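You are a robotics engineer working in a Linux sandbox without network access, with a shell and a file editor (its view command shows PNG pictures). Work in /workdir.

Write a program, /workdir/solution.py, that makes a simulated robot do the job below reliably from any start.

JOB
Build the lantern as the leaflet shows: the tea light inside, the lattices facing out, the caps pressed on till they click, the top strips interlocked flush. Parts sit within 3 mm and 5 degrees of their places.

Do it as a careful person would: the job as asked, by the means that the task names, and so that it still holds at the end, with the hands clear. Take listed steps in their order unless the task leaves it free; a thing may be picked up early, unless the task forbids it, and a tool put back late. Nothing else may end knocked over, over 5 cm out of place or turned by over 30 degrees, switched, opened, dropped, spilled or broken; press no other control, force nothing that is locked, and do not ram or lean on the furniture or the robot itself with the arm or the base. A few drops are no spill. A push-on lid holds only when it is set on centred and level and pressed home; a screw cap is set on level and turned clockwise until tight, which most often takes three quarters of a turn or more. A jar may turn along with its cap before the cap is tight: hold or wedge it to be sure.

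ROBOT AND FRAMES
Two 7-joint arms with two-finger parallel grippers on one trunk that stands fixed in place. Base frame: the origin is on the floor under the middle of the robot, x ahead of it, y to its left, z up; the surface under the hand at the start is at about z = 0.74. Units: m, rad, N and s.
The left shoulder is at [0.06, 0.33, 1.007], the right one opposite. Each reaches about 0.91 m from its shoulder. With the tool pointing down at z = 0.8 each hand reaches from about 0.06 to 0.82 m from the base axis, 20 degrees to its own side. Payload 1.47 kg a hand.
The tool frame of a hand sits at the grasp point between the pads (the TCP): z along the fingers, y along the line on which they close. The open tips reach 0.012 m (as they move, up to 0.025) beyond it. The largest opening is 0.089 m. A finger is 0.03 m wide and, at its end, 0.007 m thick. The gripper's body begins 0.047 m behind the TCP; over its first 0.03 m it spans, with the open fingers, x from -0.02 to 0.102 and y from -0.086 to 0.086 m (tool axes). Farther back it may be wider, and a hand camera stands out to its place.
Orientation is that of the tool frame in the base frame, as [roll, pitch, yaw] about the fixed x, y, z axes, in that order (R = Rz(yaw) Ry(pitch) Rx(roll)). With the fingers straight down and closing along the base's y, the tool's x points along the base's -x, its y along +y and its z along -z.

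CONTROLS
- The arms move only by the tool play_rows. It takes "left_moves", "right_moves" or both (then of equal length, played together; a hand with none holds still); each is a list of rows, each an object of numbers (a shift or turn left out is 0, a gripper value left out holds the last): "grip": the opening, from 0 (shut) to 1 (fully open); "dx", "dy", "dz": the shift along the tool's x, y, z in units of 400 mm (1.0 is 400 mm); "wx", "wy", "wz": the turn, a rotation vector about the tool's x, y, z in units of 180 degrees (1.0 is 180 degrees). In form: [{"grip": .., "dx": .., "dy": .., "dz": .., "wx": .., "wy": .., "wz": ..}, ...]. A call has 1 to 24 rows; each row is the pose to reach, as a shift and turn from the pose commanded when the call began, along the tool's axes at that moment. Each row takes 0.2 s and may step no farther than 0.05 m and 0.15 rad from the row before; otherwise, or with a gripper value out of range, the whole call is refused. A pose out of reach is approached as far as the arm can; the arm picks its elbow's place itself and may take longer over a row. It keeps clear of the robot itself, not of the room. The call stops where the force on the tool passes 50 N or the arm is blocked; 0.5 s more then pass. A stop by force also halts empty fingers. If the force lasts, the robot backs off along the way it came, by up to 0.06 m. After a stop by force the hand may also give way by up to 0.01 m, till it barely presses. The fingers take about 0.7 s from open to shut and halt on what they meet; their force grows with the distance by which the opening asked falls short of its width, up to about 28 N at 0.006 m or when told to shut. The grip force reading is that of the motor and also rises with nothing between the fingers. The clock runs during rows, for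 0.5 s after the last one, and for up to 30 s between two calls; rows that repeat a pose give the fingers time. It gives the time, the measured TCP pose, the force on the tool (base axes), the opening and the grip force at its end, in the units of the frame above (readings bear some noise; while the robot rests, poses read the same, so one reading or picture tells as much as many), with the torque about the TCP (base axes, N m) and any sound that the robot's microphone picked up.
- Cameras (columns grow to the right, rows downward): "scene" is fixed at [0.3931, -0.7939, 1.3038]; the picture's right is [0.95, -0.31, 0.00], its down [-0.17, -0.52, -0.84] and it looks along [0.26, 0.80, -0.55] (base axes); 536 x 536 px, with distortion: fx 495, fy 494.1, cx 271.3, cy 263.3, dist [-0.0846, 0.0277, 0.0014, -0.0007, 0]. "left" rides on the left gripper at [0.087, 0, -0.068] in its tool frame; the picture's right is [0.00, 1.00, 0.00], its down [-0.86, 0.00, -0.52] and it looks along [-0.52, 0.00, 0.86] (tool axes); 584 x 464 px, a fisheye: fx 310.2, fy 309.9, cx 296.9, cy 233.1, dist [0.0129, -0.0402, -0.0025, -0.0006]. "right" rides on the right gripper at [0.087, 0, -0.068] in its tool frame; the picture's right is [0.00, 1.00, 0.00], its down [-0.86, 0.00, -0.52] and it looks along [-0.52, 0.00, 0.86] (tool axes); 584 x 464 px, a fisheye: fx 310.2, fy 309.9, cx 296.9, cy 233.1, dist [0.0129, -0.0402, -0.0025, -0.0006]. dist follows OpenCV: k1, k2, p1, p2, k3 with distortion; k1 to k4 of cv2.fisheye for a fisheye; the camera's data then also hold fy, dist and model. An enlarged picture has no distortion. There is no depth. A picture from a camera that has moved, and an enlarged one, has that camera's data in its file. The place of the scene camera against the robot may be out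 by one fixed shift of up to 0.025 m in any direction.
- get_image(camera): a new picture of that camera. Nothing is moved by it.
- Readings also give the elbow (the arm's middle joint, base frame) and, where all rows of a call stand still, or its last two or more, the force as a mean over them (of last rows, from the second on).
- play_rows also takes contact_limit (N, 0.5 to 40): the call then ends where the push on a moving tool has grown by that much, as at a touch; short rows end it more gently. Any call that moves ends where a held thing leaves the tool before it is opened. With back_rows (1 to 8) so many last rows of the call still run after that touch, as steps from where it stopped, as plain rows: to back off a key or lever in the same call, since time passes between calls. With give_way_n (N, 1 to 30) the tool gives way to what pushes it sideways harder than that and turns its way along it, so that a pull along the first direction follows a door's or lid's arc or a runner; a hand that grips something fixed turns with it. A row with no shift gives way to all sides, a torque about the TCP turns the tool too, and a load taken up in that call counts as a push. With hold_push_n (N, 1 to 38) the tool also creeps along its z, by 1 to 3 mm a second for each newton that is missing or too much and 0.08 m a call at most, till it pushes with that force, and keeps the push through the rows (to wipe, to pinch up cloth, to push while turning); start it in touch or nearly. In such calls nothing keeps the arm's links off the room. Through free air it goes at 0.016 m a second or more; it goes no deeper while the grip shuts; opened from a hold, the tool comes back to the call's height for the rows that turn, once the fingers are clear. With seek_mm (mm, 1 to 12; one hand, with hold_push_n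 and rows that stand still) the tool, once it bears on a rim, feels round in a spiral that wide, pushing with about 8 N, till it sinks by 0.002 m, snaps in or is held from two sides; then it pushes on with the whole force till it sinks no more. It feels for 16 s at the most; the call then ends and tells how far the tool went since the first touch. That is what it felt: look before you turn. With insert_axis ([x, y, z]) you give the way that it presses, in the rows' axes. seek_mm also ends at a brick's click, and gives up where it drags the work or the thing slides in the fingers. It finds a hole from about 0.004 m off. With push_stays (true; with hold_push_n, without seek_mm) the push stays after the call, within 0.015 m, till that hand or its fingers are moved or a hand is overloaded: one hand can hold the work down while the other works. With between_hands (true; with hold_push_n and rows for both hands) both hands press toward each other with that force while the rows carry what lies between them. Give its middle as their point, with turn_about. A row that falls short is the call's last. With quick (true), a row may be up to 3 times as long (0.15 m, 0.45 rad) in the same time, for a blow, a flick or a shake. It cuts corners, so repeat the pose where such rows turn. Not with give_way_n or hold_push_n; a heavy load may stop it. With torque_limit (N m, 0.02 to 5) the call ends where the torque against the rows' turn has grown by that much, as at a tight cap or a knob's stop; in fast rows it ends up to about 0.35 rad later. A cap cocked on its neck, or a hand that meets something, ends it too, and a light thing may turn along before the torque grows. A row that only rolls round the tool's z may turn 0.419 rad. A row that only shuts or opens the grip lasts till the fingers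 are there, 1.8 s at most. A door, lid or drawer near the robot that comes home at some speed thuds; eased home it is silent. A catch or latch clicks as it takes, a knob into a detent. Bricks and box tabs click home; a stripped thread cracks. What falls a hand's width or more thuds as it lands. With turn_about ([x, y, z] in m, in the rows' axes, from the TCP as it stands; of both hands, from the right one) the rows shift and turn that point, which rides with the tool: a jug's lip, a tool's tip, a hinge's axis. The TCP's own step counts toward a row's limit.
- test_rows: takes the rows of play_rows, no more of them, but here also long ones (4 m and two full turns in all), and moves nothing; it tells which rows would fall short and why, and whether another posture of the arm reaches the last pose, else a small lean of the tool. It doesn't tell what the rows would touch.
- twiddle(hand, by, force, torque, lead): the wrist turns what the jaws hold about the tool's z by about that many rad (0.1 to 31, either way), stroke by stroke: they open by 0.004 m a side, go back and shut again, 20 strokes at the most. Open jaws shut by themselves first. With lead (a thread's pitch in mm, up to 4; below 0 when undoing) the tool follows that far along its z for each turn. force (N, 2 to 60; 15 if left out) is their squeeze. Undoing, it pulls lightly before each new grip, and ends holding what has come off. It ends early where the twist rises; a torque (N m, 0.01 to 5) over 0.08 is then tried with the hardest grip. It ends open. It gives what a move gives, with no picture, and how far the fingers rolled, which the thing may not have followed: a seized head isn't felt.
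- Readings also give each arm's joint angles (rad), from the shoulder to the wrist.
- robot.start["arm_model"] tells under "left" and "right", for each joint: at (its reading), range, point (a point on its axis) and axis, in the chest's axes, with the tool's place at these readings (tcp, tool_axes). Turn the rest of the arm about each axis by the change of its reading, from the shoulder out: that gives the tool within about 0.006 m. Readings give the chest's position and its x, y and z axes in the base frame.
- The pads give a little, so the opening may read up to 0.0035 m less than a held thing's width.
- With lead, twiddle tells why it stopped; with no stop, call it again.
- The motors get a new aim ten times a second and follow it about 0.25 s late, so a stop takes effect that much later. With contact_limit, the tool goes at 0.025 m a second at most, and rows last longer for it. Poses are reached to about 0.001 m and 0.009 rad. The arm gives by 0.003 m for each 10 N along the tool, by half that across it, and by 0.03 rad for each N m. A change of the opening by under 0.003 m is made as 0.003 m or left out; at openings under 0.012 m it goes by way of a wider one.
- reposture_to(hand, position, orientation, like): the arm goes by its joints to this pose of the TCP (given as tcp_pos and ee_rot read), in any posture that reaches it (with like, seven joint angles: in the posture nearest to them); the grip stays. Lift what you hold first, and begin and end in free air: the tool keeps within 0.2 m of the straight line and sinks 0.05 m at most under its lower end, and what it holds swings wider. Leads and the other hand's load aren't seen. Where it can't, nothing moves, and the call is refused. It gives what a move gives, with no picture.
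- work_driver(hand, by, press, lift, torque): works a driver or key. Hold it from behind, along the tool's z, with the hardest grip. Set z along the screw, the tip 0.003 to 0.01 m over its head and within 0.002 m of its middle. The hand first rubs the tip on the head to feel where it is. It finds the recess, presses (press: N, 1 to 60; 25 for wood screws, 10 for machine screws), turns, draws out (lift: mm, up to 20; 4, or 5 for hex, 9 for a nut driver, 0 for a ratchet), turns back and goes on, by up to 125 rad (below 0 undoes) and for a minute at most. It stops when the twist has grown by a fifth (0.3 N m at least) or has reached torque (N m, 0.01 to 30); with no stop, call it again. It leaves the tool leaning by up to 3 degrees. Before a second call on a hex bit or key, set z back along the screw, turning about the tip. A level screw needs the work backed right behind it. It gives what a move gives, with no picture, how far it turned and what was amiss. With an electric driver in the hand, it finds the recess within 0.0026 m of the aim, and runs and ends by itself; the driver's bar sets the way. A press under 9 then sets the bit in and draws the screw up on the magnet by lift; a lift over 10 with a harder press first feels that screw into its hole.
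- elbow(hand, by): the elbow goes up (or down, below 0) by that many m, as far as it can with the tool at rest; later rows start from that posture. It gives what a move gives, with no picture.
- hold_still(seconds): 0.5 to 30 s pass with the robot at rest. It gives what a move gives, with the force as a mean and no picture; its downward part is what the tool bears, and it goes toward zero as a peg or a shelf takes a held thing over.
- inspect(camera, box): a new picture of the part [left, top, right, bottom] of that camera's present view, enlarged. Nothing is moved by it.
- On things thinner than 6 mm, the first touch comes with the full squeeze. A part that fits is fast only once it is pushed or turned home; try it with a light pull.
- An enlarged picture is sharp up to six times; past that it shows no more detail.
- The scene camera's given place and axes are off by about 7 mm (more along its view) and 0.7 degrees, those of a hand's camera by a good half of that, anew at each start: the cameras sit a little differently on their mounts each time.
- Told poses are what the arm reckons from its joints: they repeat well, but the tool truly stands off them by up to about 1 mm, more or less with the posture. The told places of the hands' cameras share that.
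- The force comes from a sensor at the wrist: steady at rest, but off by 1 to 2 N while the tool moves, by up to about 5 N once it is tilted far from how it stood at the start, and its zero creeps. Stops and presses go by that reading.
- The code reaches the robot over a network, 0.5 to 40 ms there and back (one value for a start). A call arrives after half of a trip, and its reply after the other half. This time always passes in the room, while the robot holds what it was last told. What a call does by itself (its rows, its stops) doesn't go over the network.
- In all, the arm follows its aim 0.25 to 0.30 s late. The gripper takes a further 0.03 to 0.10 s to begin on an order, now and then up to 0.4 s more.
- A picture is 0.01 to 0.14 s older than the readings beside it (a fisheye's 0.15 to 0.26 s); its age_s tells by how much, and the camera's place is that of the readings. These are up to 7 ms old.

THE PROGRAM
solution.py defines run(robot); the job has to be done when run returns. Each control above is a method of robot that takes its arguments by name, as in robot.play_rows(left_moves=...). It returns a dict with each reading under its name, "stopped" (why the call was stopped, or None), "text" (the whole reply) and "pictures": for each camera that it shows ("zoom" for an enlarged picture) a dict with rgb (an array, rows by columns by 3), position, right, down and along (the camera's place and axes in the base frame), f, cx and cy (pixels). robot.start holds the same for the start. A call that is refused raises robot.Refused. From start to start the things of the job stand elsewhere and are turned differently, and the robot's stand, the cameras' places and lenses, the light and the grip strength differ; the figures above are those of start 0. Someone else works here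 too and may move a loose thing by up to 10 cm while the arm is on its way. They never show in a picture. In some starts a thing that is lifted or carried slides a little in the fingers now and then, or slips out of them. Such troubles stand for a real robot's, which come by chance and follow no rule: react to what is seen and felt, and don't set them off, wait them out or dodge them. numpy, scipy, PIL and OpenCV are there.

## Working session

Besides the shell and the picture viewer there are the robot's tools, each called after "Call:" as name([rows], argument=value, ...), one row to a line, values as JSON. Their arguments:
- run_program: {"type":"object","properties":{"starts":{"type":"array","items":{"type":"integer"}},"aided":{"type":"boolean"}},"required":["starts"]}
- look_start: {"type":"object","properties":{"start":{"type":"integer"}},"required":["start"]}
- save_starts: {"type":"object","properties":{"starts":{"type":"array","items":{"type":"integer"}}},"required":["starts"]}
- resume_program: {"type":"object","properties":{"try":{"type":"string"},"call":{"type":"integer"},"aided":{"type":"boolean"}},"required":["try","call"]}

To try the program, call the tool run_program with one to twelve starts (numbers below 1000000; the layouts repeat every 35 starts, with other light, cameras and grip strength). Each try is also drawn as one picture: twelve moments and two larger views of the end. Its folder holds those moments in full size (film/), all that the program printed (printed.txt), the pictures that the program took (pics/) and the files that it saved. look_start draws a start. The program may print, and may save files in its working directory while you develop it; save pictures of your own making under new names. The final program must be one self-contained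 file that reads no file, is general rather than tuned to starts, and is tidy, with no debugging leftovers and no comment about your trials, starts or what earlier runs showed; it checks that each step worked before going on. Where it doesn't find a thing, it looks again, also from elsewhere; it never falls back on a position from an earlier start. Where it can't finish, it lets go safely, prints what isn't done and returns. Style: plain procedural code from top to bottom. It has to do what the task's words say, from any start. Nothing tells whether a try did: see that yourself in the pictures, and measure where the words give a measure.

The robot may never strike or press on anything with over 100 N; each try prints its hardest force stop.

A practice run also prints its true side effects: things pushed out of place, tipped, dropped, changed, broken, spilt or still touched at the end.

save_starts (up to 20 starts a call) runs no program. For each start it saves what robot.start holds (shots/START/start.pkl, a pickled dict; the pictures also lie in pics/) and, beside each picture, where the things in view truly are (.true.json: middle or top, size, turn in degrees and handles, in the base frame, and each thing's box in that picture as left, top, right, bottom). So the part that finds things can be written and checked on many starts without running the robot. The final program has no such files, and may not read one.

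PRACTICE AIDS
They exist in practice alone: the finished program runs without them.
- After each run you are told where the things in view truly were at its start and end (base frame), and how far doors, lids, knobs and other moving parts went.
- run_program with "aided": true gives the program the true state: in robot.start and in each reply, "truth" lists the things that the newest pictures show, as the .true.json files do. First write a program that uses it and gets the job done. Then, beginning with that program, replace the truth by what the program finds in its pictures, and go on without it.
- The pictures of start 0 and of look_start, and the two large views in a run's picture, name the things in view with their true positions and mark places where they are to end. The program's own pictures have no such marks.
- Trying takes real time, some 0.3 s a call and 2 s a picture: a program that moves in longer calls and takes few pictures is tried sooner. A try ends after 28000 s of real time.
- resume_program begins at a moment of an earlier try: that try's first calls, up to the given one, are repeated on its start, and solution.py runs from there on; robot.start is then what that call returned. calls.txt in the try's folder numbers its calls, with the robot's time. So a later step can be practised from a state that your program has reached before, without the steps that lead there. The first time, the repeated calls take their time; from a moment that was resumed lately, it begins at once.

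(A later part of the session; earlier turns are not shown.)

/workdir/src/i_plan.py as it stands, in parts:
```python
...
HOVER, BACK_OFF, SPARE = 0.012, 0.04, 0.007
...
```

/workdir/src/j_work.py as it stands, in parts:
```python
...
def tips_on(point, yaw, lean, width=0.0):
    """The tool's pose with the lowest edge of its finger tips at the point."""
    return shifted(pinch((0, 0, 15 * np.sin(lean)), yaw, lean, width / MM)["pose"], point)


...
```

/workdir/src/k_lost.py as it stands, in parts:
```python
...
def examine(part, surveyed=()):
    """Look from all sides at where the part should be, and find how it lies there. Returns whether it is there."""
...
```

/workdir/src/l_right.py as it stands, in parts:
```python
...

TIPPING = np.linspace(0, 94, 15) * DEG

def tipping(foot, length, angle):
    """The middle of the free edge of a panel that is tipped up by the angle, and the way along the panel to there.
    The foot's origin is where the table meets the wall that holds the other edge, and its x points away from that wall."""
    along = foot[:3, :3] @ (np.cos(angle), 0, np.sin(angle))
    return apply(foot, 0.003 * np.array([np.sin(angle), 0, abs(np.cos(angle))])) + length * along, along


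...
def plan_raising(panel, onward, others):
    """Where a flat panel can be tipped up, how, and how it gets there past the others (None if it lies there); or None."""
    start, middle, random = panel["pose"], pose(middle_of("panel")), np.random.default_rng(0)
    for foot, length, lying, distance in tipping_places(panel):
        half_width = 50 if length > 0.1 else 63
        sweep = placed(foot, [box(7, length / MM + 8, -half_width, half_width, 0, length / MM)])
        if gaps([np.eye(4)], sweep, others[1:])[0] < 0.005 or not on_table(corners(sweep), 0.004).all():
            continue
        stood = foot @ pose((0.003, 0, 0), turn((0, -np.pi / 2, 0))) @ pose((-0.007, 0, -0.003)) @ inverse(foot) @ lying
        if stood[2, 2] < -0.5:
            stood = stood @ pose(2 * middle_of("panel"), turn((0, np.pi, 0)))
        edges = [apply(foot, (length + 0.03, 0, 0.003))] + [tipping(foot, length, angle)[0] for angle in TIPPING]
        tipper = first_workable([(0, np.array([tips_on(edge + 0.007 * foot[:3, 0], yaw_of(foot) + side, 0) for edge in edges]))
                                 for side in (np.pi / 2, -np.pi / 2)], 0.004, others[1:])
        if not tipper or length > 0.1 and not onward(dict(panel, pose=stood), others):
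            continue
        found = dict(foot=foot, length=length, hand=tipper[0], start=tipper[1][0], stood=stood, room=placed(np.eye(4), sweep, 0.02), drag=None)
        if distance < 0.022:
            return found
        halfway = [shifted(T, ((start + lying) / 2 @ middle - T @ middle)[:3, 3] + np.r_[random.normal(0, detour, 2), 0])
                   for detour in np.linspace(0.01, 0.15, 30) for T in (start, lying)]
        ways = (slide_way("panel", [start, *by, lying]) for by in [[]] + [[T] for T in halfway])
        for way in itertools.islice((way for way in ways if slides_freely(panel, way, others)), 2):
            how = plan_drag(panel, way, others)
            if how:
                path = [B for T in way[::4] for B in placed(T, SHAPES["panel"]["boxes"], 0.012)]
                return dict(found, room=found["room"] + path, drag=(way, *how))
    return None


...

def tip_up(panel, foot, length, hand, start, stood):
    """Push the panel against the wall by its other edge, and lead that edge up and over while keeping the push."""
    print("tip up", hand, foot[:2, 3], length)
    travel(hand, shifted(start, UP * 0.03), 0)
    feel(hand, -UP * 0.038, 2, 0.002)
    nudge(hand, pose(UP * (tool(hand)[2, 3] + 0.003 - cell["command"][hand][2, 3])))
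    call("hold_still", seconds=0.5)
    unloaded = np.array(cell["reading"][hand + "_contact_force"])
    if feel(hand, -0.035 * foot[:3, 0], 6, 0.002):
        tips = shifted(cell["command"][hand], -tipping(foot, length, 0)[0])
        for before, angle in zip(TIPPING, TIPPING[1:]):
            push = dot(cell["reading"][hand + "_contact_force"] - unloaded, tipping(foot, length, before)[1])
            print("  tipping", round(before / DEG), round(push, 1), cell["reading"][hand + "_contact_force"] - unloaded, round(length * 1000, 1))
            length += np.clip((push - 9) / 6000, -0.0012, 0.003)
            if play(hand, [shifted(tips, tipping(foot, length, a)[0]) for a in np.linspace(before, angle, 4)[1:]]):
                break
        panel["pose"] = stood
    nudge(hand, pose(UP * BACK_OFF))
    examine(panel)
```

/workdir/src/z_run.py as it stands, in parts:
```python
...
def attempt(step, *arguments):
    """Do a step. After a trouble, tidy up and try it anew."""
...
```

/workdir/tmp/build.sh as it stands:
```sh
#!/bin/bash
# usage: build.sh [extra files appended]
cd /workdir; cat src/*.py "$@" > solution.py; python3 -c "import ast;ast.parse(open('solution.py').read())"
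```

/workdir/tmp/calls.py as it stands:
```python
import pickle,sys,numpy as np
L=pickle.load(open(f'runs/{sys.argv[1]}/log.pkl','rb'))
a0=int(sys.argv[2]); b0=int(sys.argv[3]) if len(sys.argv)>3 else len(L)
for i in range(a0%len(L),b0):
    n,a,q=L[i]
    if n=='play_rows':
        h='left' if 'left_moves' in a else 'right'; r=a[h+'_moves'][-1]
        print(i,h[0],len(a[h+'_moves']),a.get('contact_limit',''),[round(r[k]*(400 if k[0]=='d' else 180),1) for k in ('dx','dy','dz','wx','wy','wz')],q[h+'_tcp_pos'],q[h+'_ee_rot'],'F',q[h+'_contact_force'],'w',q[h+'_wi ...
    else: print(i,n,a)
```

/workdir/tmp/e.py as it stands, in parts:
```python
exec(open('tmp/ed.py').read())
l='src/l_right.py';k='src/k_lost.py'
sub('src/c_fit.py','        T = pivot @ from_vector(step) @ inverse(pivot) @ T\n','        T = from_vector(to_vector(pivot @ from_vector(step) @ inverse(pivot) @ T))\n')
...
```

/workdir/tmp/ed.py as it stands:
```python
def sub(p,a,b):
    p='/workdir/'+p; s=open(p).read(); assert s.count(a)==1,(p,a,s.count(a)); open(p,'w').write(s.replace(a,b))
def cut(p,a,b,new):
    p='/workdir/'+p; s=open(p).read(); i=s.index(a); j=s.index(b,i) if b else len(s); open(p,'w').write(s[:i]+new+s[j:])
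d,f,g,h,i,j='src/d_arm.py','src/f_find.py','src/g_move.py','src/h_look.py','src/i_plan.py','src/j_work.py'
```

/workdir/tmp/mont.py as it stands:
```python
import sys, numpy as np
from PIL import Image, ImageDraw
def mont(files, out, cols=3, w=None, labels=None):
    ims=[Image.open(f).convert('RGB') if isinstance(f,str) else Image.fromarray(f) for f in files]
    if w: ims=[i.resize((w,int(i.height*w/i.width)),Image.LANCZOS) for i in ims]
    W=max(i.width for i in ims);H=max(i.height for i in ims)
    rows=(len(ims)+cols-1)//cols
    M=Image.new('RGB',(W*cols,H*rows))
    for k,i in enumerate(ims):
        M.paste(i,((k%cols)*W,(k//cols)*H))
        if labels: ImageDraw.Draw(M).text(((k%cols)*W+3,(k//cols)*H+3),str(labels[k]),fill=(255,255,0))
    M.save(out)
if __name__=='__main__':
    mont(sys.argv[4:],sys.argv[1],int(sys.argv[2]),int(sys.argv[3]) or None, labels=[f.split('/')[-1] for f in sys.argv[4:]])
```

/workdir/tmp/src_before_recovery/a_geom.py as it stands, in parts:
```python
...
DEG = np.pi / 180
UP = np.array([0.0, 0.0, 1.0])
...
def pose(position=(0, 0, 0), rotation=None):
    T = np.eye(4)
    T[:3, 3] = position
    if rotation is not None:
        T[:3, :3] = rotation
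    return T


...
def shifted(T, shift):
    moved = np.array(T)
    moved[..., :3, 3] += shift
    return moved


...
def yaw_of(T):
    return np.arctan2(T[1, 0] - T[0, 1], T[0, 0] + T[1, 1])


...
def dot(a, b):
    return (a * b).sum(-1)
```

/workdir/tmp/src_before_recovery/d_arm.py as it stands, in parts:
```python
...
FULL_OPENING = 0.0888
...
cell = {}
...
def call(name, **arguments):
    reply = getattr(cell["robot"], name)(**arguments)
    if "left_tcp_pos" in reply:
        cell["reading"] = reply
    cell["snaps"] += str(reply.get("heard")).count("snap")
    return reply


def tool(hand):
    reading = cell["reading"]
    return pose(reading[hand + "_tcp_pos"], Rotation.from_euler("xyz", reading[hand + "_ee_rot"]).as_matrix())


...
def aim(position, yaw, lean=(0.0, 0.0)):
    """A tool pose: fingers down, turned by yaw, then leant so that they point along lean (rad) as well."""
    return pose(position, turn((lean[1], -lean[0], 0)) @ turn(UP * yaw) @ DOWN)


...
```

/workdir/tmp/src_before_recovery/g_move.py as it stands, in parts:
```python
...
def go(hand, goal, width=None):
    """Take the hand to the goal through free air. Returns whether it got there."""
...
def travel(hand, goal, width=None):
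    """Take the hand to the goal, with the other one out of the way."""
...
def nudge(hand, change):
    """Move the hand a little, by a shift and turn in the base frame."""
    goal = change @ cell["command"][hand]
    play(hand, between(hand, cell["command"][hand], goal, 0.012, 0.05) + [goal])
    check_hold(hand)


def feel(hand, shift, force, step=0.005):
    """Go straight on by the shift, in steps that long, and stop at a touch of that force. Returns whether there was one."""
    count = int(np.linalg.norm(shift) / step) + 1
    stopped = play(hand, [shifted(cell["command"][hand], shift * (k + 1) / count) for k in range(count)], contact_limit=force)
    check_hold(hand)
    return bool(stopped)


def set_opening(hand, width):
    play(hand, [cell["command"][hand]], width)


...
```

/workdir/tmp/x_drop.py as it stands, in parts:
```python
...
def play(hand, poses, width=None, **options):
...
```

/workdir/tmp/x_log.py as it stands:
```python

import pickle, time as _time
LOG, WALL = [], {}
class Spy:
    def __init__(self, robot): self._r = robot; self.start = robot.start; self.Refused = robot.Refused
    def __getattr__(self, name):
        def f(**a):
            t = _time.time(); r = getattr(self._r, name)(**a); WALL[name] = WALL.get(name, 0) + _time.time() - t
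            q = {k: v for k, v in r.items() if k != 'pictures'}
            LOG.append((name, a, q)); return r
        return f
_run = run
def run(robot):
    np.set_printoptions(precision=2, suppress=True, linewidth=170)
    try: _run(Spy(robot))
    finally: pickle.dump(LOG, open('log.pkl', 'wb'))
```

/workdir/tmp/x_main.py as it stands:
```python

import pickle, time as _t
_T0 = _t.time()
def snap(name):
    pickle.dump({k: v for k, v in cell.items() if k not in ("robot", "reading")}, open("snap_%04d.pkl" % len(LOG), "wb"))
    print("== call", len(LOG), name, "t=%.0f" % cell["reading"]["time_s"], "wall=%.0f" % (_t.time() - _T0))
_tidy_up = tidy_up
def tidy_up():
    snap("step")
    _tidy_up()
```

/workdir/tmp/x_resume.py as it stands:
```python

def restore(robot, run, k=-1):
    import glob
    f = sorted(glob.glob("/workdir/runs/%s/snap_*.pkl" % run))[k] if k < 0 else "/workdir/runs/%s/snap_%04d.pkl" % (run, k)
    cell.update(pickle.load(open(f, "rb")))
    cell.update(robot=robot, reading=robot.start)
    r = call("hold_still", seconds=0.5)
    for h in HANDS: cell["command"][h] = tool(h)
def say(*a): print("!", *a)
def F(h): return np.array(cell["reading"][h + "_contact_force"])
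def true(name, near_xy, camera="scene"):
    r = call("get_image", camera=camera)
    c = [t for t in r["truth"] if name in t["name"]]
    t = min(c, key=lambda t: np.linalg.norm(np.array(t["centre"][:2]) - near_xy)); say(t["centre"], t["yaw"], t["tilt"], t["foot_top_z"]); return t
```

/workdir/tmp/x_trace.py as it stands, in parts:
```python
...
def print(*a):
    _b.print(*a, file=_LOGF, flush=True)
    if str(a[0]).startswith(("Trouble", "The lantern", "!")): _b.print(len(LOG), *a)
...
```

View /workdir/tmp/m.png

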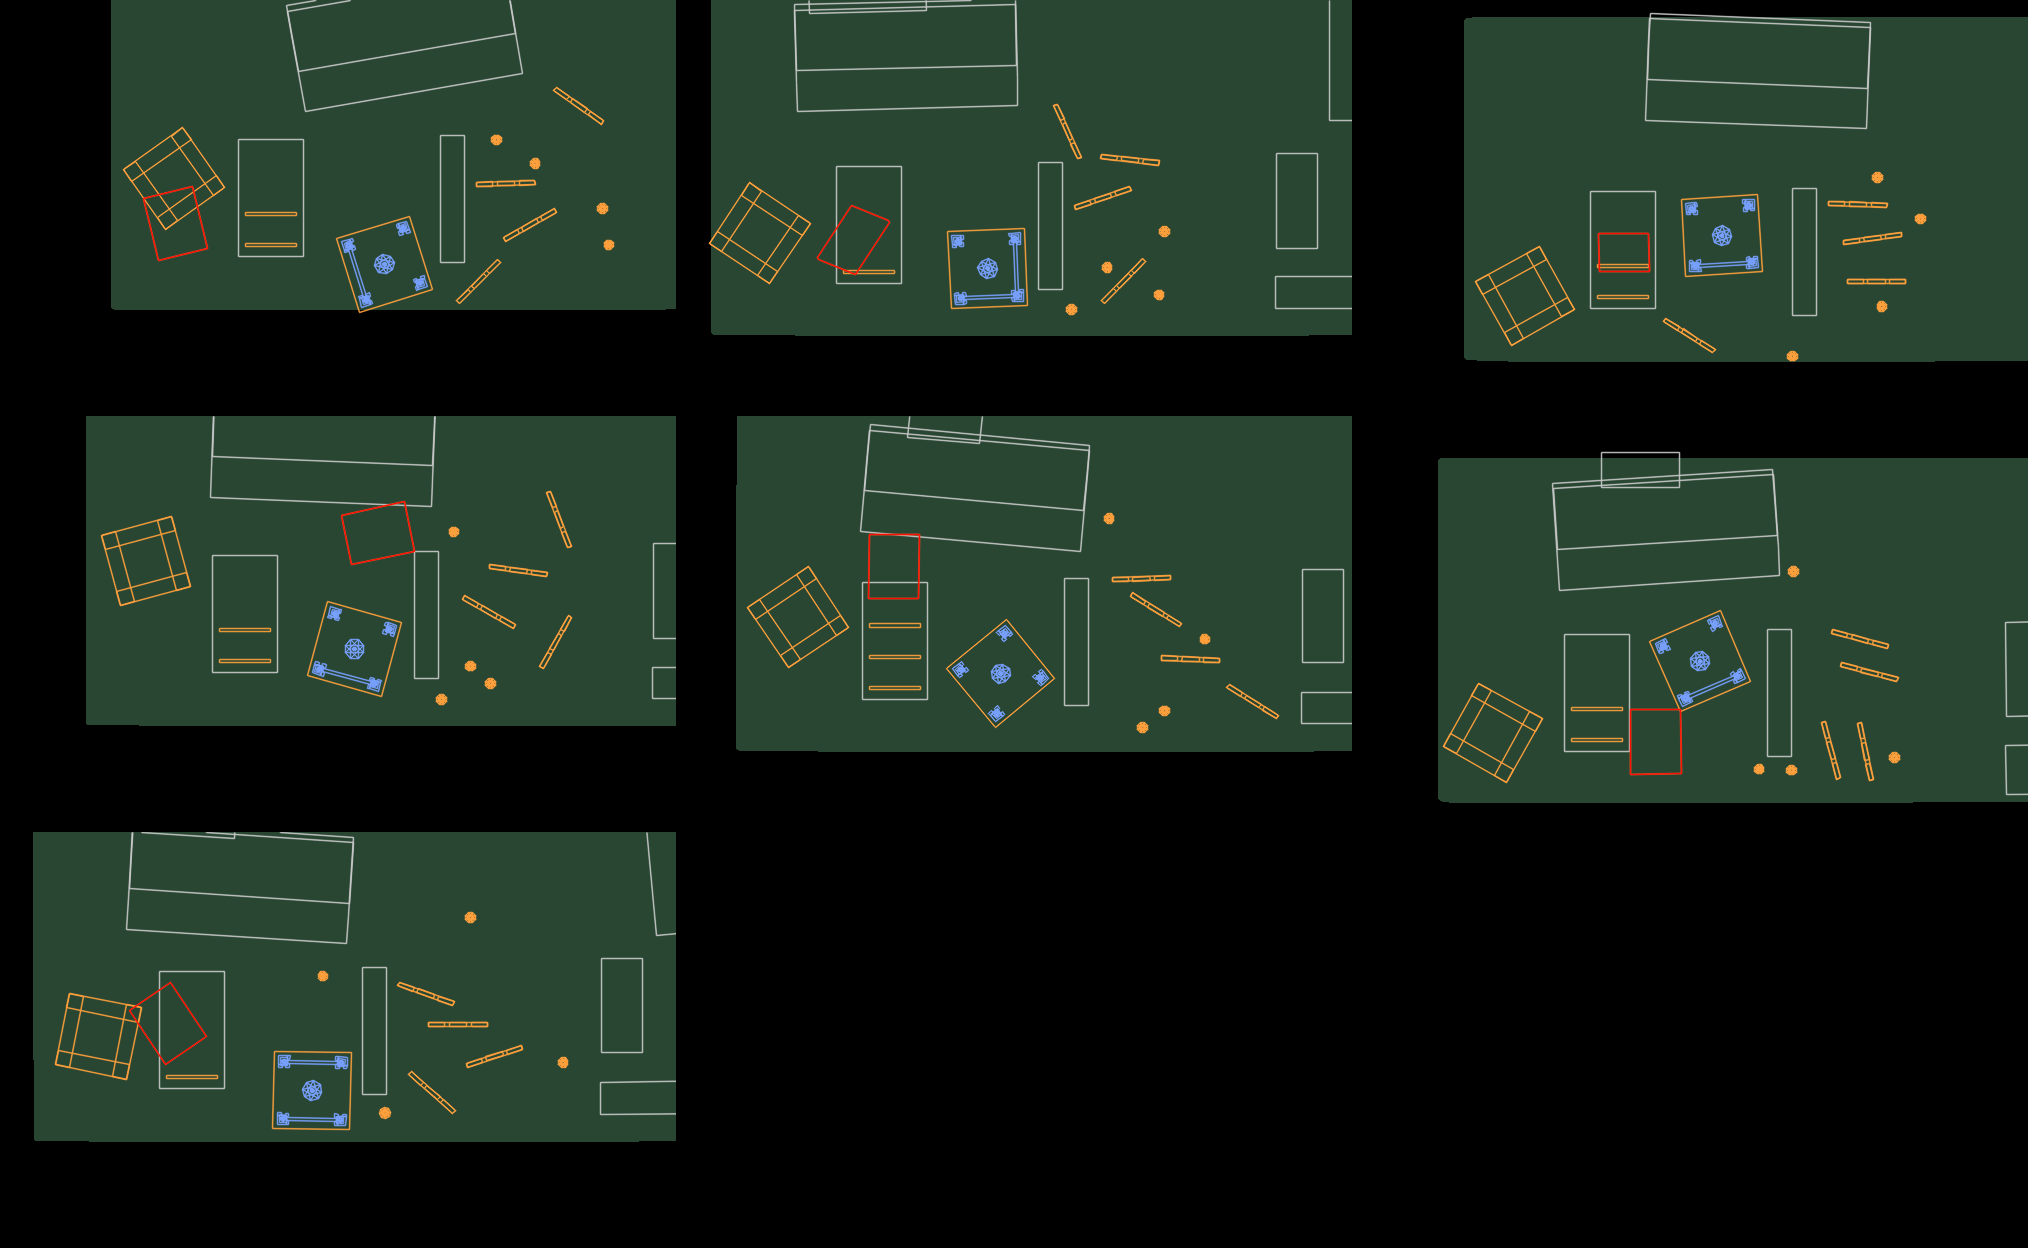

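```bash
cd /workdir; python3 - <<'E'
exec(open('tmp/ed.py').read())
cut('src/l_right.py','def tip_up(',None,'''def tip_up(panel, foot, length, hand, start, stood):
    """Push the panel against the wall by its other edge, and lead that edge up and over while keeping the push."""
    print("tip up", hand, foot[:2, 3], length)
    travel(hand, shifted(start, UP * 0.03), 0)
    feel(hand, -UP * 0.038, 2, 0.002)
    nudge(hand, pose(UP * (start[2, 3] - cell["command"][hand][2, 3])))
    unloaded = steady_force(hand)
    if feel(hand, -0.04 * foot[:3, 0], 6, 0.002):
        tips, angle = shifted(cell["command"][hand], -tipping(foot, length, 0)[0]), 0.0
        for _ in range(40):
            push = dot(steady_force(hand) - unloaded, tipping(foot, length, angle)[1])
            print("  tipping", round(angle / DEG), round(push, 1), cell["reading"][hand + "_contact_force"] - unloaded, round(length * 1000, 1))
            if angle >= TIPPING[-1] or push < 1 and angle > 0:
                break
            length += np.clip((push - 10) / 6000, -0.0012, 0.003)
            angles = np.linspace(angle, min(angle + 5 * DEG * (push > 6), TIPPING[-1]), 4)
            angle = angles[-1]
            if play(hand, [shifted(tips, tipping(foot, length, a)[0]) for a in angles[1:]]):
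                break
        if angle > 80 * DEG:
            panel["pose"] = stood
    nudge(hand, pose(UP * 0.005))
    nudge(hand, pose(UP * BACK_OFF))
    examine(panel)
''')
sub(g,'def set_opening(','''def steady_force(hand):
    return np.array(call("hold_still", seconds=0.5)[hand + "_contact_force"])


def set_opening(''')
sub('src/l_right.py','np.linspace(0, 94, 15)','np.linspace(0, 91, 15)')
E
cat > tmp/e1.py <<'E'
def run(robot):
    restore(robot, "024_start50", 454)
    for _ in range(2):
        attempt(fit_next, "panel")
E
bash tmp/build.sh tmp/x_main.py tmp/x_resume.py tmp/e1.py tmp/x_trace.py tmp/x_log.py; sed -n 452,456p runs/024_start50/calls.txt | cut -c1-100
```

```text
452 1035.5 s inspect
453 1038.9 s play_rows
454 1038.9 s get_image
455 1053.1 s play_rows
456 1054.0 s play_rows
```

Call:
resume_program(try="024_start50", call=454)

```text
start 50: the program ran to its end; ended at 1151 s after 49 calls; force stops 0; side effects: none; picture: runs/025_start50/film.png
truly, at the start (base frame, m): 
truly, at the end (base frame, m):
```

```bash
cd /workdir; grep -v "^    #" runs/025_start50/trace.txt | cut -c1-140; ls runs/025_start50/film; cat runs/025_start50/printed.txt | tail
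```

```text
== call 1 step t=1040 wall=721
tip up right [ 0.37 -0.09] 0.124
  tipping 0 0.1 [-0.2 -0.1  0. ] 124.0
  tipping 0 2.7 [ 0.4 -2.7  2.4] 122.8
  tipping 0 4.5 [-0.5 -4.5  3.5] 121.6
  tipping 0 6.0 [-0.1 -6.   3.9] 120.7
  tipping 0 7.6 [-0.7 -7.6  4.6] 120.0
  tipping 5 -0.1 [-0.3  0.1 -0.1] 119.6
  filling 0.41 9
  fits [1.   1.   0.48 0.38 0.36 0.32 0.27 0.26 0.17 0.14 0.37]
  lattice 0 0 -546 780 0.70923
found panel 1.0 [0.3661, -0.1572, 0.7422] [-0.03  1.    0.01] True
== call 31 step t=1097 wall=766
drag panel left [ 0.37 -0.22] [ 0.35 -0.25] 0
  dragging [-0.6, 0.8, 6.5] 0.0 None
  dragging [0.1, 0.2, 6.5] -0.2 None
  filling 0.42 14
  fits [0.99 0.99 0.99 0.95 0.47 0.44 0.4  0.37 0.14 0.14 0.45]
  lattice -548 780 0 0 0.70923
found panel 0.99 [0.3485, -0.188, 0.7437] [-0.  1.  0.] False
WALL {'hold_still': 5, 'play_rows': 54, 'inspect': 3, 'get_image': 1}
00_0s.png
01_32s.png
02_79s.png
03_131s.png
04_192s.png
05_242s.png
06_345s.png
07_441s.png
08_653s.png
09_828s.png
10_1081s.png
11_1151s.png
```

```bash
cd /workdir; python3 tmp/calls.py 025_start50 3 20 | grep -v hold_still | cut -c1-130; python3 - <<'E'
exec(open('tmp/ed.py').read())
sub('src/l_right.py','''    nudge(hand, pose(UP * (start[2, 3] - cell["command"][hand][2, 3])))
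''','''    ground = tool(hand)[2, 3]
    print("  ground", ground - start[2, 3])
    nudge(hand, pose(UP * 0.002))
    nudge(hand, pose(UP * (ground + 0.001 - tool(hand)[2, 3])))
''')
sub('src/l_right.py','''tips_on(edge + 0.007 * foot[:3, 0], yaw_of(foot) + side, 0) for edge in edges]))
                                 for side in (np.pi / 2, -np.pi / 2)]''','''tips_on(edge + 0.015 * foot[:3, 0], yaw_of(foot) + side, 0) for edge in edges]))
                                 for side in (0, np.pi)]''')
sub('src/l_right.py','(length + 0.03, 0, 0.003)','(length + 0.022, 0, 0.003)')
E
bash tmp/build.sh tmp/x_main.py tmp/x_resume.py tmp/e1.py tmp/x_trace.py tmp/x_log.py
```

```text
3 r 20  [-189.4, -290.6, 321.9, 0.1, 0.0, -40.0] [0.3715, -0.2565, 0.7986] [-3.14, 0.001, -0.004] F [-0.2, 0.1, -0.2] w 0.0  
4 r 20 2 [0.0, 0.0, 38.0, 0.0, 0.0, 0.0] [0.3715, -0.256, 0.764] [-3.14, 0.001, -0.004] F [-0.5, 0.0, 0.0] w 0.0  ["stopped in row
5 r 2  [-0.0, -0.0, -4.2, 0.0, 0.0, 0.0] [0.3717, -0.2562, 0.768] [-3.14, 0.001, -0.004] F [-0.3, 0.1, -0.1] w 0.0  
7 r 21 6 [-0.1, -40.0, 0.0, 0.0, 0.0, 0.0] [0.3713, -0.228, 0.7687] [-3.14, 0.001, -0.004] F [-0.5, 0.1, -0.1] w 0.0  ["stopped in
9 r 3  [-0.0, -1.2, 0.0, 0.0, 0.0, 0.0] [0.3721, -0.2275, 0.7689] [-3.14, 0.001, -0.004] F [0.0, -2.5, 2.3] w 0.0  
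11 r 3  [-0.0, -1.2, 0.0, 0.0, 0.0, 0.0] [0.3721, -0.2274, 0.7689] [3.141, 0.003, -0.002] F [-0.7, -4.3, 3.4] w 0.0  
13 r 3  [-0.0, -0.9, 0.0, 0.0, 0.0, 0.0] [0.3717, -0.2272, 0.7688] [3.14, 0.004, -0.003] F [-0.3, -5.9, 3.7] w 0.0  
15 r 3  [-0.0, -0.7, 0.0, 0.0, 0.0, 0.0] [0.3716, -0.2271, 0.7688] [3.138, 0.005, -0.003] F [-1.0, -7.5, 4.4] w 0.0  
17 r 3  [-0.0, -0.6, -10.4, 0.0, 0.0, 0.0] [0.3718, -0.2232, 0.7788] [-3.14, 0.0, -0.003] F [-0.6, 0.2, -0.2] w 0.0  
19 r 2  [-0.0, -0.0, -5.0, 0.0, 0.0, 0.0] [0.3714, -0.2234, 0.7834] [-3.14, 0.0, -0.003] F [-0.6, 0.2, -0.4] w 0.0  
```

Call:
resume_program(try="024_start50", call=454)

```text
start 50: the program ran to its end; ended at 1438 s after 188 calls; force stops 0; side effects: none; picture: runs/026_start50/film.png
truly, at the start (base frame, m): 
truly, at the end (base frame, m):
```

```bash
cd /workdir; grep -v "^    #" runs/026_start50/trace.txt | cut -c1-140;  python3 tmp/calls.py 026_start50 3 20 | grep -v hold_still | cut -c1-130
```

```text
== call 1 step t=1040 wall=1
tip up left [ 0.37 -0.09] 0.124
  ground -0.003972621818496558
  tipping 0 0.9 [-0.1 -0.9 -0.3] 124.0
  tipping 0 2.9 [-0.4 -2.9 -0.2] 122.8
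  tipping 0 3.8 [-0.9 -3.8 -0.4] 121.6
  tipping 0 4.7 [-1.3 -4.7 -0.3] 120.6
  tipping 0 5.6 [-1.6 -5.6 -0.4] 119.7
  tipping 0 6.1 [-1.8 -6.1 -0.2] 119.0
  tipping 5 6.7 [-2.3 -6.7  0.3] 118.3
  tipping 10 6.8 [-1.8 -6.8  0.7] 117.8
  tipping 15 3.2 [ 0.1 -3.2  0.5] 117.2
  tipping 15 5.4 [-0.2 -5.3  0.9] 116.1
  tipping 15 5.4 [ 0.1 -5.4  0.9] 115.3
  tipping 15 6.8 [ 0.8 -6.6  1.5] 114.6
  tipping 20 7.4 [ 0.6 -7.1  2. ] 114.0
  tipping 25 7.1 [ 0.8 -6.6  2.6] 113.6
  tipping 30 7.7 [ 0.8 -7.   3.3] 113.1
  tipping 35 8.7 [ 0.4 -7.4  4.6] 112.7
  tipping 40 8.8 [ 0.3 -7.   5.3] 112.5
  tipping 45 9.2 [-0.1 -6.7  6.3] 112.3
  tipping 50 9.7 [-0.4 -6.7  7. ] 112.2
  tipping 55 10.3 [ 0.  -6.4  8.1] 112.1
  tipping 60 10.7 [-0.1 -6.1  8.8] 112.2
  tipping 65 11.7 [-1.  -5.7 10.2] 112.3
  tipping 70 12.8 [-1.5 -5.  11.8] 112.6
  tipping 75 13.1 [-1.6 -4.1 12.5] 113.0
  tipping 80 14.8 [-1.6 -3.5 14.4] 113.5
  tipping 85 15.2 [-2.6 -2.4 15. ] 114.3
  tipping 90 15.1 [-2.9 -0.7 15.1] 115.2
  tipping 91 14.6 [-3.3 -0.4 14.6] 116.0
  filling 0.36 7
  fits [0.54 0.53 0.53 0.51 0.44 0.44 0.43 0.38 0.21 0.2  0.48]
== call 77 step t=1146 wall=86
  unwind right [-2.398, 0.827, 2.215, 1.871, -0.648, 1.796, 0.545]
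  now [-0.035, -0.386, -0.583, 1.909, -0.209, 1.562, 0.119] 1197.3
  spots [[0.379, -0.161, 0.768], [0.444, -0.704, 0.921], [0.356, -0.273, 0.888]] [99.7  10.93  5.77]
  filling 0.44 7
  filling 0.45 5
  fits [1.   1.   1.   0.84 0.56 0.56 0.49 0.4  0.34 0.21 0.51]
  lattice -987 1428 0 0 0.70923
found panel 1.0 [0.3719, -0.1655, 0.7437] [-0.  1.  0.] False
  spots [[0.292, -0.216, 0.751], [0.498, 0.092, 0.778], [0.733, 0.281, 0.856]] [9.17 1.79 1.03]
  filling 0.58 22
  filling 0.76 31
  fits [1.   1.   1.   1.   1.   1.   1.   0.99 0.54 0.53 0.91]
found cap 1.0 [0.2899, -0.2172, 0.7497] [-0.  0.  1.] False
tip up right [ 0.37 -0.09] 0.124
  ground -0.004272621818496525
  tipping 0 0.6 [ 0.  -0.6 -0.3] 124.0
  tipping 0 3.8 [-0.4 -3.8  0.5] 122.8
  tipping 0 6.9 [-0.7 -6.9  1. ] 121.8
  tipping 5 6.6 [-0.4 -6.6  0. ] 121.2
  tipping 10 8.9 [-0.5 -8.9  0.8] 120.7
  tipping 15 9.2 [-0.9 -9.1  1.7] 120.5
  tipping 20 10.1 [-1.  -9.7  2.9] 120.4
  tipping 25 9.0 [-1.  -8.2  3.6] 120.4
  tipping 30 9.4 [-1.2 -8.3  4.4] 120.2
  tipping 35 8.5 [-1.  -7.   4.8] 120.1
  tipping 40 0.2 [ 0.  -0.2  0. ] 119.9
  filling 0.52 7
  fits [1.   1.   1.   1.   1.   0.56 0.41 0.36 0.29 0.2  0.53]
  lattice 0 0 -545 780 0.70923
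found panel 1.0 [0.3694, -0.158, 0.7437] [-0.  1.  0.] False
WALL {'hold_still': 34, 'play_rows': 201, 'inspect': 6, 'get_image': 14, 'reposture_to': 2}
3 l 2  [0.0, -0.0, -2.0, 0.0, 0.0, 0.0] [0.3715, -0.2564, 0.7663] [3.142, -0.002, -1.569] F [0.5, -0.3, -0.4] w 0.0  
4 l 2  [-0.0, 0.0, 1.1, 0.0, 0.0, 0.0] [0.3717, -0.2564, 0.7649] [3.142, -0.002, -1.569] F [-0.1, -0.5, -0.3] w 0.0  
6 l 21 6 [-40.0, -0.1, -0.0, 0.0, 0.0, 0.0] [0.3681, -0.2357, 0.7662] [-3.142, -0.014, -1.571] F [-0.2, -1.3, -0.6] w 0.0  ["stopp
8 l 3  [-1.2, -0.0, -0.0, 0.0, 0.0, 0.0] [0.3676, -0.2352, 0.7664] [3.14, -0.016, -1.571] F [-0.7, -3.1, -0.4] w 0.0  
10 l 3  [-1.2, -0.0, -0.0, 0.0, 0.0, 0.0] [0.3666, -0.2348, 0.7667] [3.14, -0.017, -1.573] F [-1.1, -4.5, -0.6] w 0.0  
12 l 3  [-1.0, -0.0, -0.0, 0.0, 0.0, 0.0] [0.366, -0.2347, 0.7679] [3.14, -0.019, -1.573] F [-1.3, -5.1, -0.6] w 0.0  
14 l 3  [-0.9, -0.0, -0.0, 0.0, 0.0, 0.0] [0.3662, -0.2346, 0.7681] [3.14, -0.021, -1.573] F [-1.7, -6.0, -0.7] w 0.0  
16 l 3  [-0.7, -0.0, -0.0, 0.0, 0.0, 0.0] [0.3656, -0.2343, 0.7677] [3.14, -0.023, -1.572] F [-1.9, -6.5, -0.5] w 0.0  
18 l 3  [-0.8, -0.0, -10.3, 0.0, 0.0, 0.0] [0.3655, -0.2333, 0.7787] [3.14, -0.024, -1.572] F [-2.3, -7.0, -0.1] w 0.0  
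```

```bash
cd /workdir; python3 - <<'E'
exec(open('tmp/ed.py').read())
sub('src/l_right.py','ground + 0.001 -','ground + 0.0023 -')
sub('src/l_right.py','np.linspace(0, 91, 15)','np.linspace(0, 94, 15)')
E
cat > tmp/e1.py <<'E'
_sf = steady_force
def steady_force(hand):
    f = _sf(hand); N[0] += 1
    if N[0] in (1, 8, 14) or N[0] > 19:
        r = call("get_image", camera="scene"); c = [t for t in r["truth"] if "panel" in t["name"]]
        t = min(c, key=lambda t: np.linalg.norm(np.array(t["centre"][:2]) - (0.37, -0.12)))
        print("  truth", t["centre"], t["yaw"], t["tilt"], t["foot_top_z"], "tcp", cell["reading"][hand + "_tcp_pos"])
    return f
N = [0]
def examine(p):
    steady_force("left"); steady_force("left")
def run(robot):
    restore(robot, "024_start50", 454)
    attempt(fit_next, "panel")
E
bash tmp/build.sh tmp/x_main.py tmp/x_resume.py tmp/e1.py tmp/x_trace.py tmp/x_log.py
```

```text
(no output)
```

Call:
resume_program(try="024_start50", call=454, aided=true)

```text
start 50: the program crashed; ended at 1050 s after 7 calls; force stops 0; side effects: none; picture: runs/027_start50/film.png
truly, at the start (base frame, m): 
truly, at the end (base frame, m): 
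Traceback (most recent call last):
  File "solution.py", line 2304, in run
    try: _run(Spy(robot))
         ~~~~^^^^^^^^^^^^
  File "solution.py", line 2286, in run
    try: _run0(robot)
         ~~~~~^^^^^^^
  File "solution.py", line 2256, in run
    attempt(fit_next, "panel")
    ~~~~~~~^^^^^^^^^^^^^^^^^^^
  File "solution.py", line 2194, in attempt
    return step(*arguments)
  File "solution.py", line 1566, in fit_next
    return rearrange(part, onward)
  File "solution.py", line 2003, in rearrange
    raise_panel(part, onward)
    ~~~~~~~~~~~^^^^^^^^^^^^^^
  File "solution.py", line 2147, in raise_panel
    return tip_up(panel, *(found[name] for name in ("foot", "length", "hand", "start", "stood")))
  File "solution.py", line 2159, in tip_up
    unloaded = steady_force(hand)
  File "solution.py", line 2248, in steady_force
    t = min(c, key=lambda t: np.linalg.norm(np.array(t["centre"][:2]) - (0.37, -0.12)))
ValueError: min() iterable argument is empty
```

```bash
cd /workdir; grep -v "^    #" runs/027_start50/trace.txt | cut -c1-140
```

```text
== call 1 step t=1040 wall=1
tip up left [ 0.37 -0.09] 0.124
  ground -0.003972621818496558
WALL {'hold_still': 1, 'play_rows': 6, 'get_image': 1}
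```

```bash
cd /workdir; cat > tmp/e1.py <<'E'
_sf = steady_force
def steady_force(hand):
    f = _sf(hand); N[0] += 1
    if N[0] == 1:
        go("right", aim((0.50, -0.26, 0.86), 0.0 - 0.75, (-0.35, 0.3)), FULL_OPENING) if 0 else None
    print("  tcp", cell["reading"][hand + "_tcp_pos"])
    if N[0] in (8, 14) or N[0] > 22:
        call("get_image", camera=hand); call("inspect", camera="scene", box=[60, 270, 260, 470])
    return f
N = [0]
def examine(p):
    steady_force("left"); steady_force("left")
def run(robot):
    restore(robot, "024_start50", 454)
    attempt(fit_next, "panel")
E
bash tmp/build.sh tmp/x_main.py tmp/x_resume.py tmp/e1.py tmp/x_trace.py tmp/x_log.py
```

```text
(no output)
```

Call:
resume_program(try="024_start50", call=454)

```text
start 50: the program ran to its end; ended at 1113 s after 80 calls; force stops 0; side effects: none; picture: runs/028_start50/film.png
truly, at the start (base frame, m): 
truly, at the end (base frame, m):
```

```bash
cd /workdir; grep -v "^    #" runs/028_start50/trace.txt | cut -c1-140 | paste - - | cut -c1-150; ls runs/028_start50/pics | grep png | tail -20 | tr '\n' ' '
```

```text
== call 1 step t=1040 wall=1	tip up left [ 0.37 -0.09] 0.124
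  ground -0.003972621818496558	  tcp [0.3711, -0.2567, 0.7661]
  tcp [0.3705, -0.2368, 0.7665]	  tipping 0 2.9 [-0.8 -2.9 -0.1] 124.0
  tcp [0.3698, -0.2362, 0.7667]	  tipping 0 3.8 [-1.  -3.8 -0.1] 122.8
  tcp [0.3693, -0.236, 0.7666]	  tipping 0 5.2 [-1.4 -5.2  0. ] 121.8
  tcp [0.3697, -0.236, 0.7674]	  tipping 0 5.7 [-1.6 -5.7  0. ] 121.0
  tcp [0.3687, -0.2356, 0.7671]	  tipping 0 6.5 [-1.9 -6.5  0.2] 120.3
  tcp [0.3687, -0.2352, 0.7778]	  tipping 5 6.2 [-2.  -6.2  0.2] 119.7
  tcp [0.3687, -0.2335, 0.7888]	  tipping 10 7.0 [-2.1 -7.   0.8] 119.0
  tcp [0.369, -0.2316, 0.7991]	  tipping 15 7.3 [-2.  -7.3  0.9] 118.6
  tcp [0.3697, -0.227, 0.8083]	  tipping 20 5.3 [-1.7 -5.1  1.4] 118.1
  tcp [0.3693, -0.2267, 0.8084]	  tipping 20 5.8 [-1.9 -5.7  1.4] 117.3
  tcp [0.3693, -0.2267, 0.8084]	  tipping 20 6.0 [-1.7 -5.9  1.4] 116.6
  tcp [0.3689, -0.2221, 0.8181]	  tipping 25 6.9 [-2.4 -6.5  2.5] 116.0
  tcp [0.3689, -0.2172, 0.8272]	  tipping 30 7.0 [-2.5 -6.4  2.9] 115.4
  tcp [0.3682, -0.2117, 0.8355]	  tipping 35 7.0 [-2.5 -6.2  3.4] 114.9
  tcp [0.3684, -0.2058, 0.8433]	  tipping 40 7.5 [-2.6 -6.3  4.1] 114.5
  tcp [0.3685, -0.1995, 0.8508]	  tipping 45 8.1 [-3.2 -6.5  5. ] 114.0
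  tcp [0.3685, -0.192, 0.8577]	  tipping 50 8.1 [-3.4 -6.1  5.4] 113.7
  tcp [0.3686, -0.1845, 0.864]	  tipping 55 9.3 [-4.  -6.   7.1] 113.4
  tcp [0.3684, -0.1763, 0.8697]	  tipping 60 9.1 [-3.5 -5.5  7.3] 113.3
  tcp [0.3683, -0.1679, 0.8745]	  tipping 65 10.8 [-3.6 -5.5  9.3] 113.1
  tcp [0.3682, -0.1591, 0.8786]	  tipping 70 11.7 [-4.  -5.4 10.5] 113.2
  tcp [0.3682, -0.1494, 0.8823]	  tipping 75 12.2 [-4.5 -4.4 11.4] 113.5
  tcp [0.3683, -0.1396, 0.885]	  tipping 80 13.6 [-5.2 -3.9 13.1] 113.9
  tcp [0.3687, -0.1297, 0.8869]	  tipping 85 14.0 [-6.  -2.8 13.8] 114.5
  tcp [0.3685, -0.1189, 0.888]	  tipping 90 14.6 [-5.8 -1.7 14.6] 115.1
  tcp [0.3689, -0.1104, 0.8881]	  tipping 94 14.3 [-6.1 -1.7 14.5] 115.9
  tcp [0.3707, -0.1067, 0.9243]	  tcp [0.3707, -0.1067, 0.9244]
WALL {'hold_still': 27, 'play_rows': 39, 'get_image': 8, 'inspect': 5}	
504_left.png 525_left.png 526_zoom.png 539_left.png 540_zoom.png 560_left.png 561_zoom.png 564_left.png 565_zoom.png 568_left.png 569_zoom.png 572_left.png 573_zoom.png 576_left.png 577_zoom.png 581_left.png 582_zoom.png 584_left.png 585_zoom.png 
```

```bash
cd /workdir; P=runs/028_start50/pics; python3 tmp/mont.py tmp/m.png 3 440 $P/540_zoom.png $P/573_zoom.png $P/577_zoom.png $P/582_zoom.png $P/576_left.png $P/581_left.png
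```

```text
(no output)
```

View /workdir/tmp/m.png

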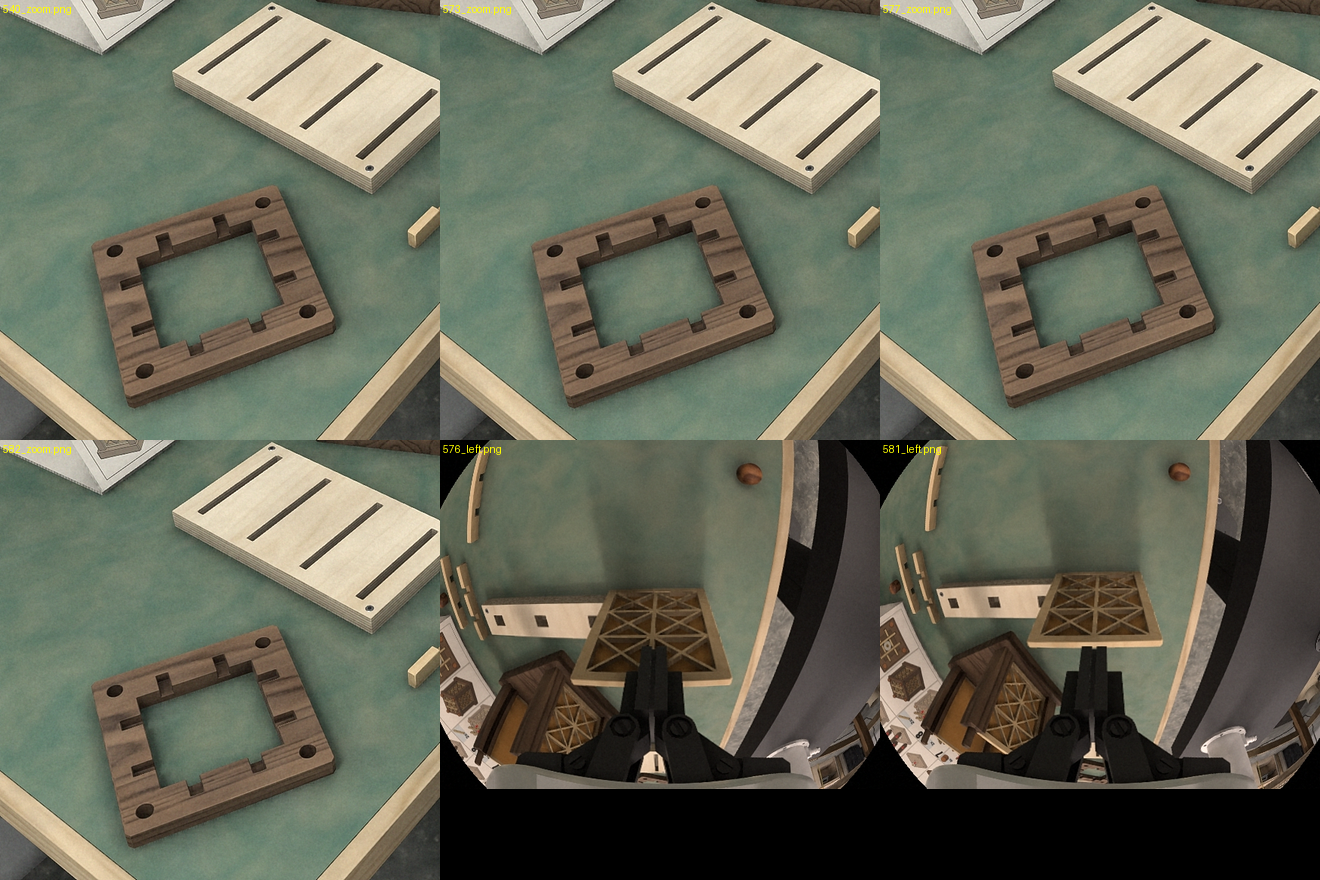

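```bash
cd /workdir; awk '/^! dropped panel/{f=1} f' runs/024_start38/trace.txt | grep -v "dragging\|filling\|fits" | head -44 | cut -c1-130; echo; echo 48; grep -n -B8 -A3 "did not come up" runs/024_start48/trace.txt | cut -c1-140 | head -40; grep -B7 "frame is not in" runs/024_start48/trace.txt | cut -c1-140 | head -20
```

```text
! dropped panel 4 22 [0.55 0.22 1.06]
Trouble: the panel is not in the fingers
== call 149 step t=288 wall=369
  spots [[0.523, 0.229, 0.799], [0.469, -0.707, 0.921], [0.862, -0.112, 0.938]] [67.3   7.11  6.34]
    #24 panel m=0.95 [ 0.  0.  0. -0.  0. -0.]
    #25 panel m=0.95 [ 0.  0.  0. -0.  0. -0.]
    #26 panel m=0.95 [ 0.  0.  0. -0.  0. -0.]
    #27 panel m=0.95 [ 0.  0.  0. -0.  0. -0.]
  lattice -693 1207 0 0 0.61029696
found panel 0.95 [0.5145, 0.2309, 0.815] [0.   0.56 0.83] False
drag panel left [0.55 0.23] [0.59 0.39] 0
    #28 panel m=0.94 [ 0.  0. -0.  0.  0.  0.]
    #29 panel m=0.94 [ 0.  0. -0.  0.  0.  0.]
    #30 panel m=0.94 [ 0.  0. -0.  0.  0.  0.]
    #31 panel m=0.94 [ 0.  0. -0.  0.  0.  0.]
  lattice 0 0 -252 421 0.61029696
found panel 0.94 [0.515, 0.228, 0.8117] [-0.01  0.55  0.84] True
== call 207 step t=428 wall=537
drag panel left [0.55 0.23] [0.59 0.38] 0
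    #32 panel m=0.58 [ 0.  0.  0. -0.  0. -0.]
    #33 panel m=0.58 [ 0.  0.  0. -0.  0. -0.]
    #34 panel m=0.58 [ 0.  0.  0. -0.  0. -0.]
    #35 panel m=0.58 [ 0.  0.  0. -0.  0. -0.]
== call 226 step t=478 wall=585
  unwind right [-2.29, 0.927, 2.225, 1.85, -0.73, 1.876, 0.625]
  now [-0.031, -0.389, -0.586, 1.911, -0.209, 1.56, 0.122] 530.1
  spots [[0.524, 0.233, 0.801], [0.481, 0.252, 0.864], [0.467, -0.697, 0.919]] [46.92  6.91  6.67]
    #36 panel m=0.97 [ 0. -0.  0.  0.  0. -0.]
    #37 panel m=0.97 [ 0. -0.  0.  0.  0. -0.]
    #38 panel m=0.97 [ 0. -0.  0.  0.  0. -0.]
    #39 panel m=0.97 [ 0. -0.  0.  0.  0. -0.]
  lattice 0 0 -545 1001 0.61029696
found panel 0.97 [0.52, 0.2338, 0.8132] [0.08 0.52 0.85] True
aside panel left 0.42 [0.55 0.23] [0.34 0.19] [0. 0. 1.]
    #40 panel m=0.97 [-0.72 -1.99  0.34 -0.38 -0.23 -0.59]
  width 0.006 [-3.1, 1.2, -0.3] 24.4 [ 0.07 -0.86 -0.33  8.26 -1.44 -4.32]
    #41 panel m=0.49 [ 0.  0.  0.  0.  0. -0.]
    #42 panel m=0.49 [ 0.  0.  0.  0.  0. -0.]
    #43 panel m=0.49 [ 0.  0.  0.  0.  0. -0.]
    #44 panel m=0.49 [ 0.  0.  0.  0.  0. -0.]
== call 299 step t=675 wall=768
  unwind right [-1.065, -0.316, 0.223, 1.911, 0.07, 1.541, -0.154]
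  now [-0.031, -0.391, -0.586, 1.913, -0.211, 1.56, 0.12] 726.2
  spots [[0.366, 0.183, 0.776], [0.48, 0.233, 0.864], [0.466, -0.696, 0.921]] [97.51  9.27  7.91]

48
228-== call 313 step t=706 wall=848
229-panel left -0.0 3
230-    #67 panel m=0.47 [-3.09  6.28  0.31  0.03 -0.01 -1.96]
231-    #67 panel m=0.92 [-1.27  1.53  0.14 10.73 -0.01 -0.24]
232-== call 315 step t=715 wall=854
233-panel left -0.0 3
234-    #68 panel m=0.99 [0.88 0.14 0.25 0.06 0.07 0.39]
235-  width 0.006 [2.5, 0.6, -0.3] 27.1 [-0.41 -1.41 -0.03  5.04  4.15  3.54]
236:Trouble: the panel did not come up as it should
237-== call 323 step t=724 wall=861
238-  unwind left [-2.669, 0.609, 2.269, 1.895, -0.456, 1.656, 0.356]
239-  now [-0.71, -0.307, -0.063, 1.915, -0.017, 1.536, -0.072] 733.8
--
256-    #73 lower_strip m=0.98 [ 0.  0.  0. -0.  0. -0.]
257-    #74 lower_strip m=0.98 [ 0.  0.  0. -0.  0. -0.]
258-    #75 lower_strip m=0.98 [ 0.  0.  0. -0.  0. -0.]
259-    #76 lower_strip m=0.98 [ 0.  0.  0. -0.  0. -0.]
260-found lower strip 0.98 [0.5346, -0.2392, 0.748] [ 0. -0.  1.] False
261-panel left -0.0 3
262-    #77 panel m=0.92 [-0.89 -1.01 -0.07 -0.14  0.01 -0.22]
263-  width 0.006 [3.2, 0.3, -0.8] 27.3 [ 0.07 -2.07  0.26  2.42  1.    2.73]
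264:Trouble: the panel did not come up as it should
265-== call 391 step t=905 wall=1036
266-  unwind right [-1.367, -0.353, 0.459, 1.915, 0.155, 1.546, -0.234]
267-  now [-0.033, -0.391, -0.585, 1.913, -0.213, 1.56, 0.117] 950.8
    #95 lantern m=0.96 [ 0.32  0.04 -0.49  0.05 -0.08 -0.11]
    #95 panel m=1.00 [-0.13 -0.04 -0.36  0.04 -0.06  0.09]
  seat 1.0 [-0.13 -0.04 -0.36  0.04 -0.06  0.09]
== call 495 step t=1113 wall=1264
aside frame left -0.0 [0.61 0.52] [0.44 0.51] [0. 0. 1.]
    #96 frame m=1.00 [-3.4  -0.68 -1.91  0.04  0.2   0.81]
  width 0.0281 [-0.3, 0.4, 0.6] 27.4 [ 0.12  0.85 -0.24 -0.41 -0.    1.17]
Trouble: the frame is not in the fingers
```

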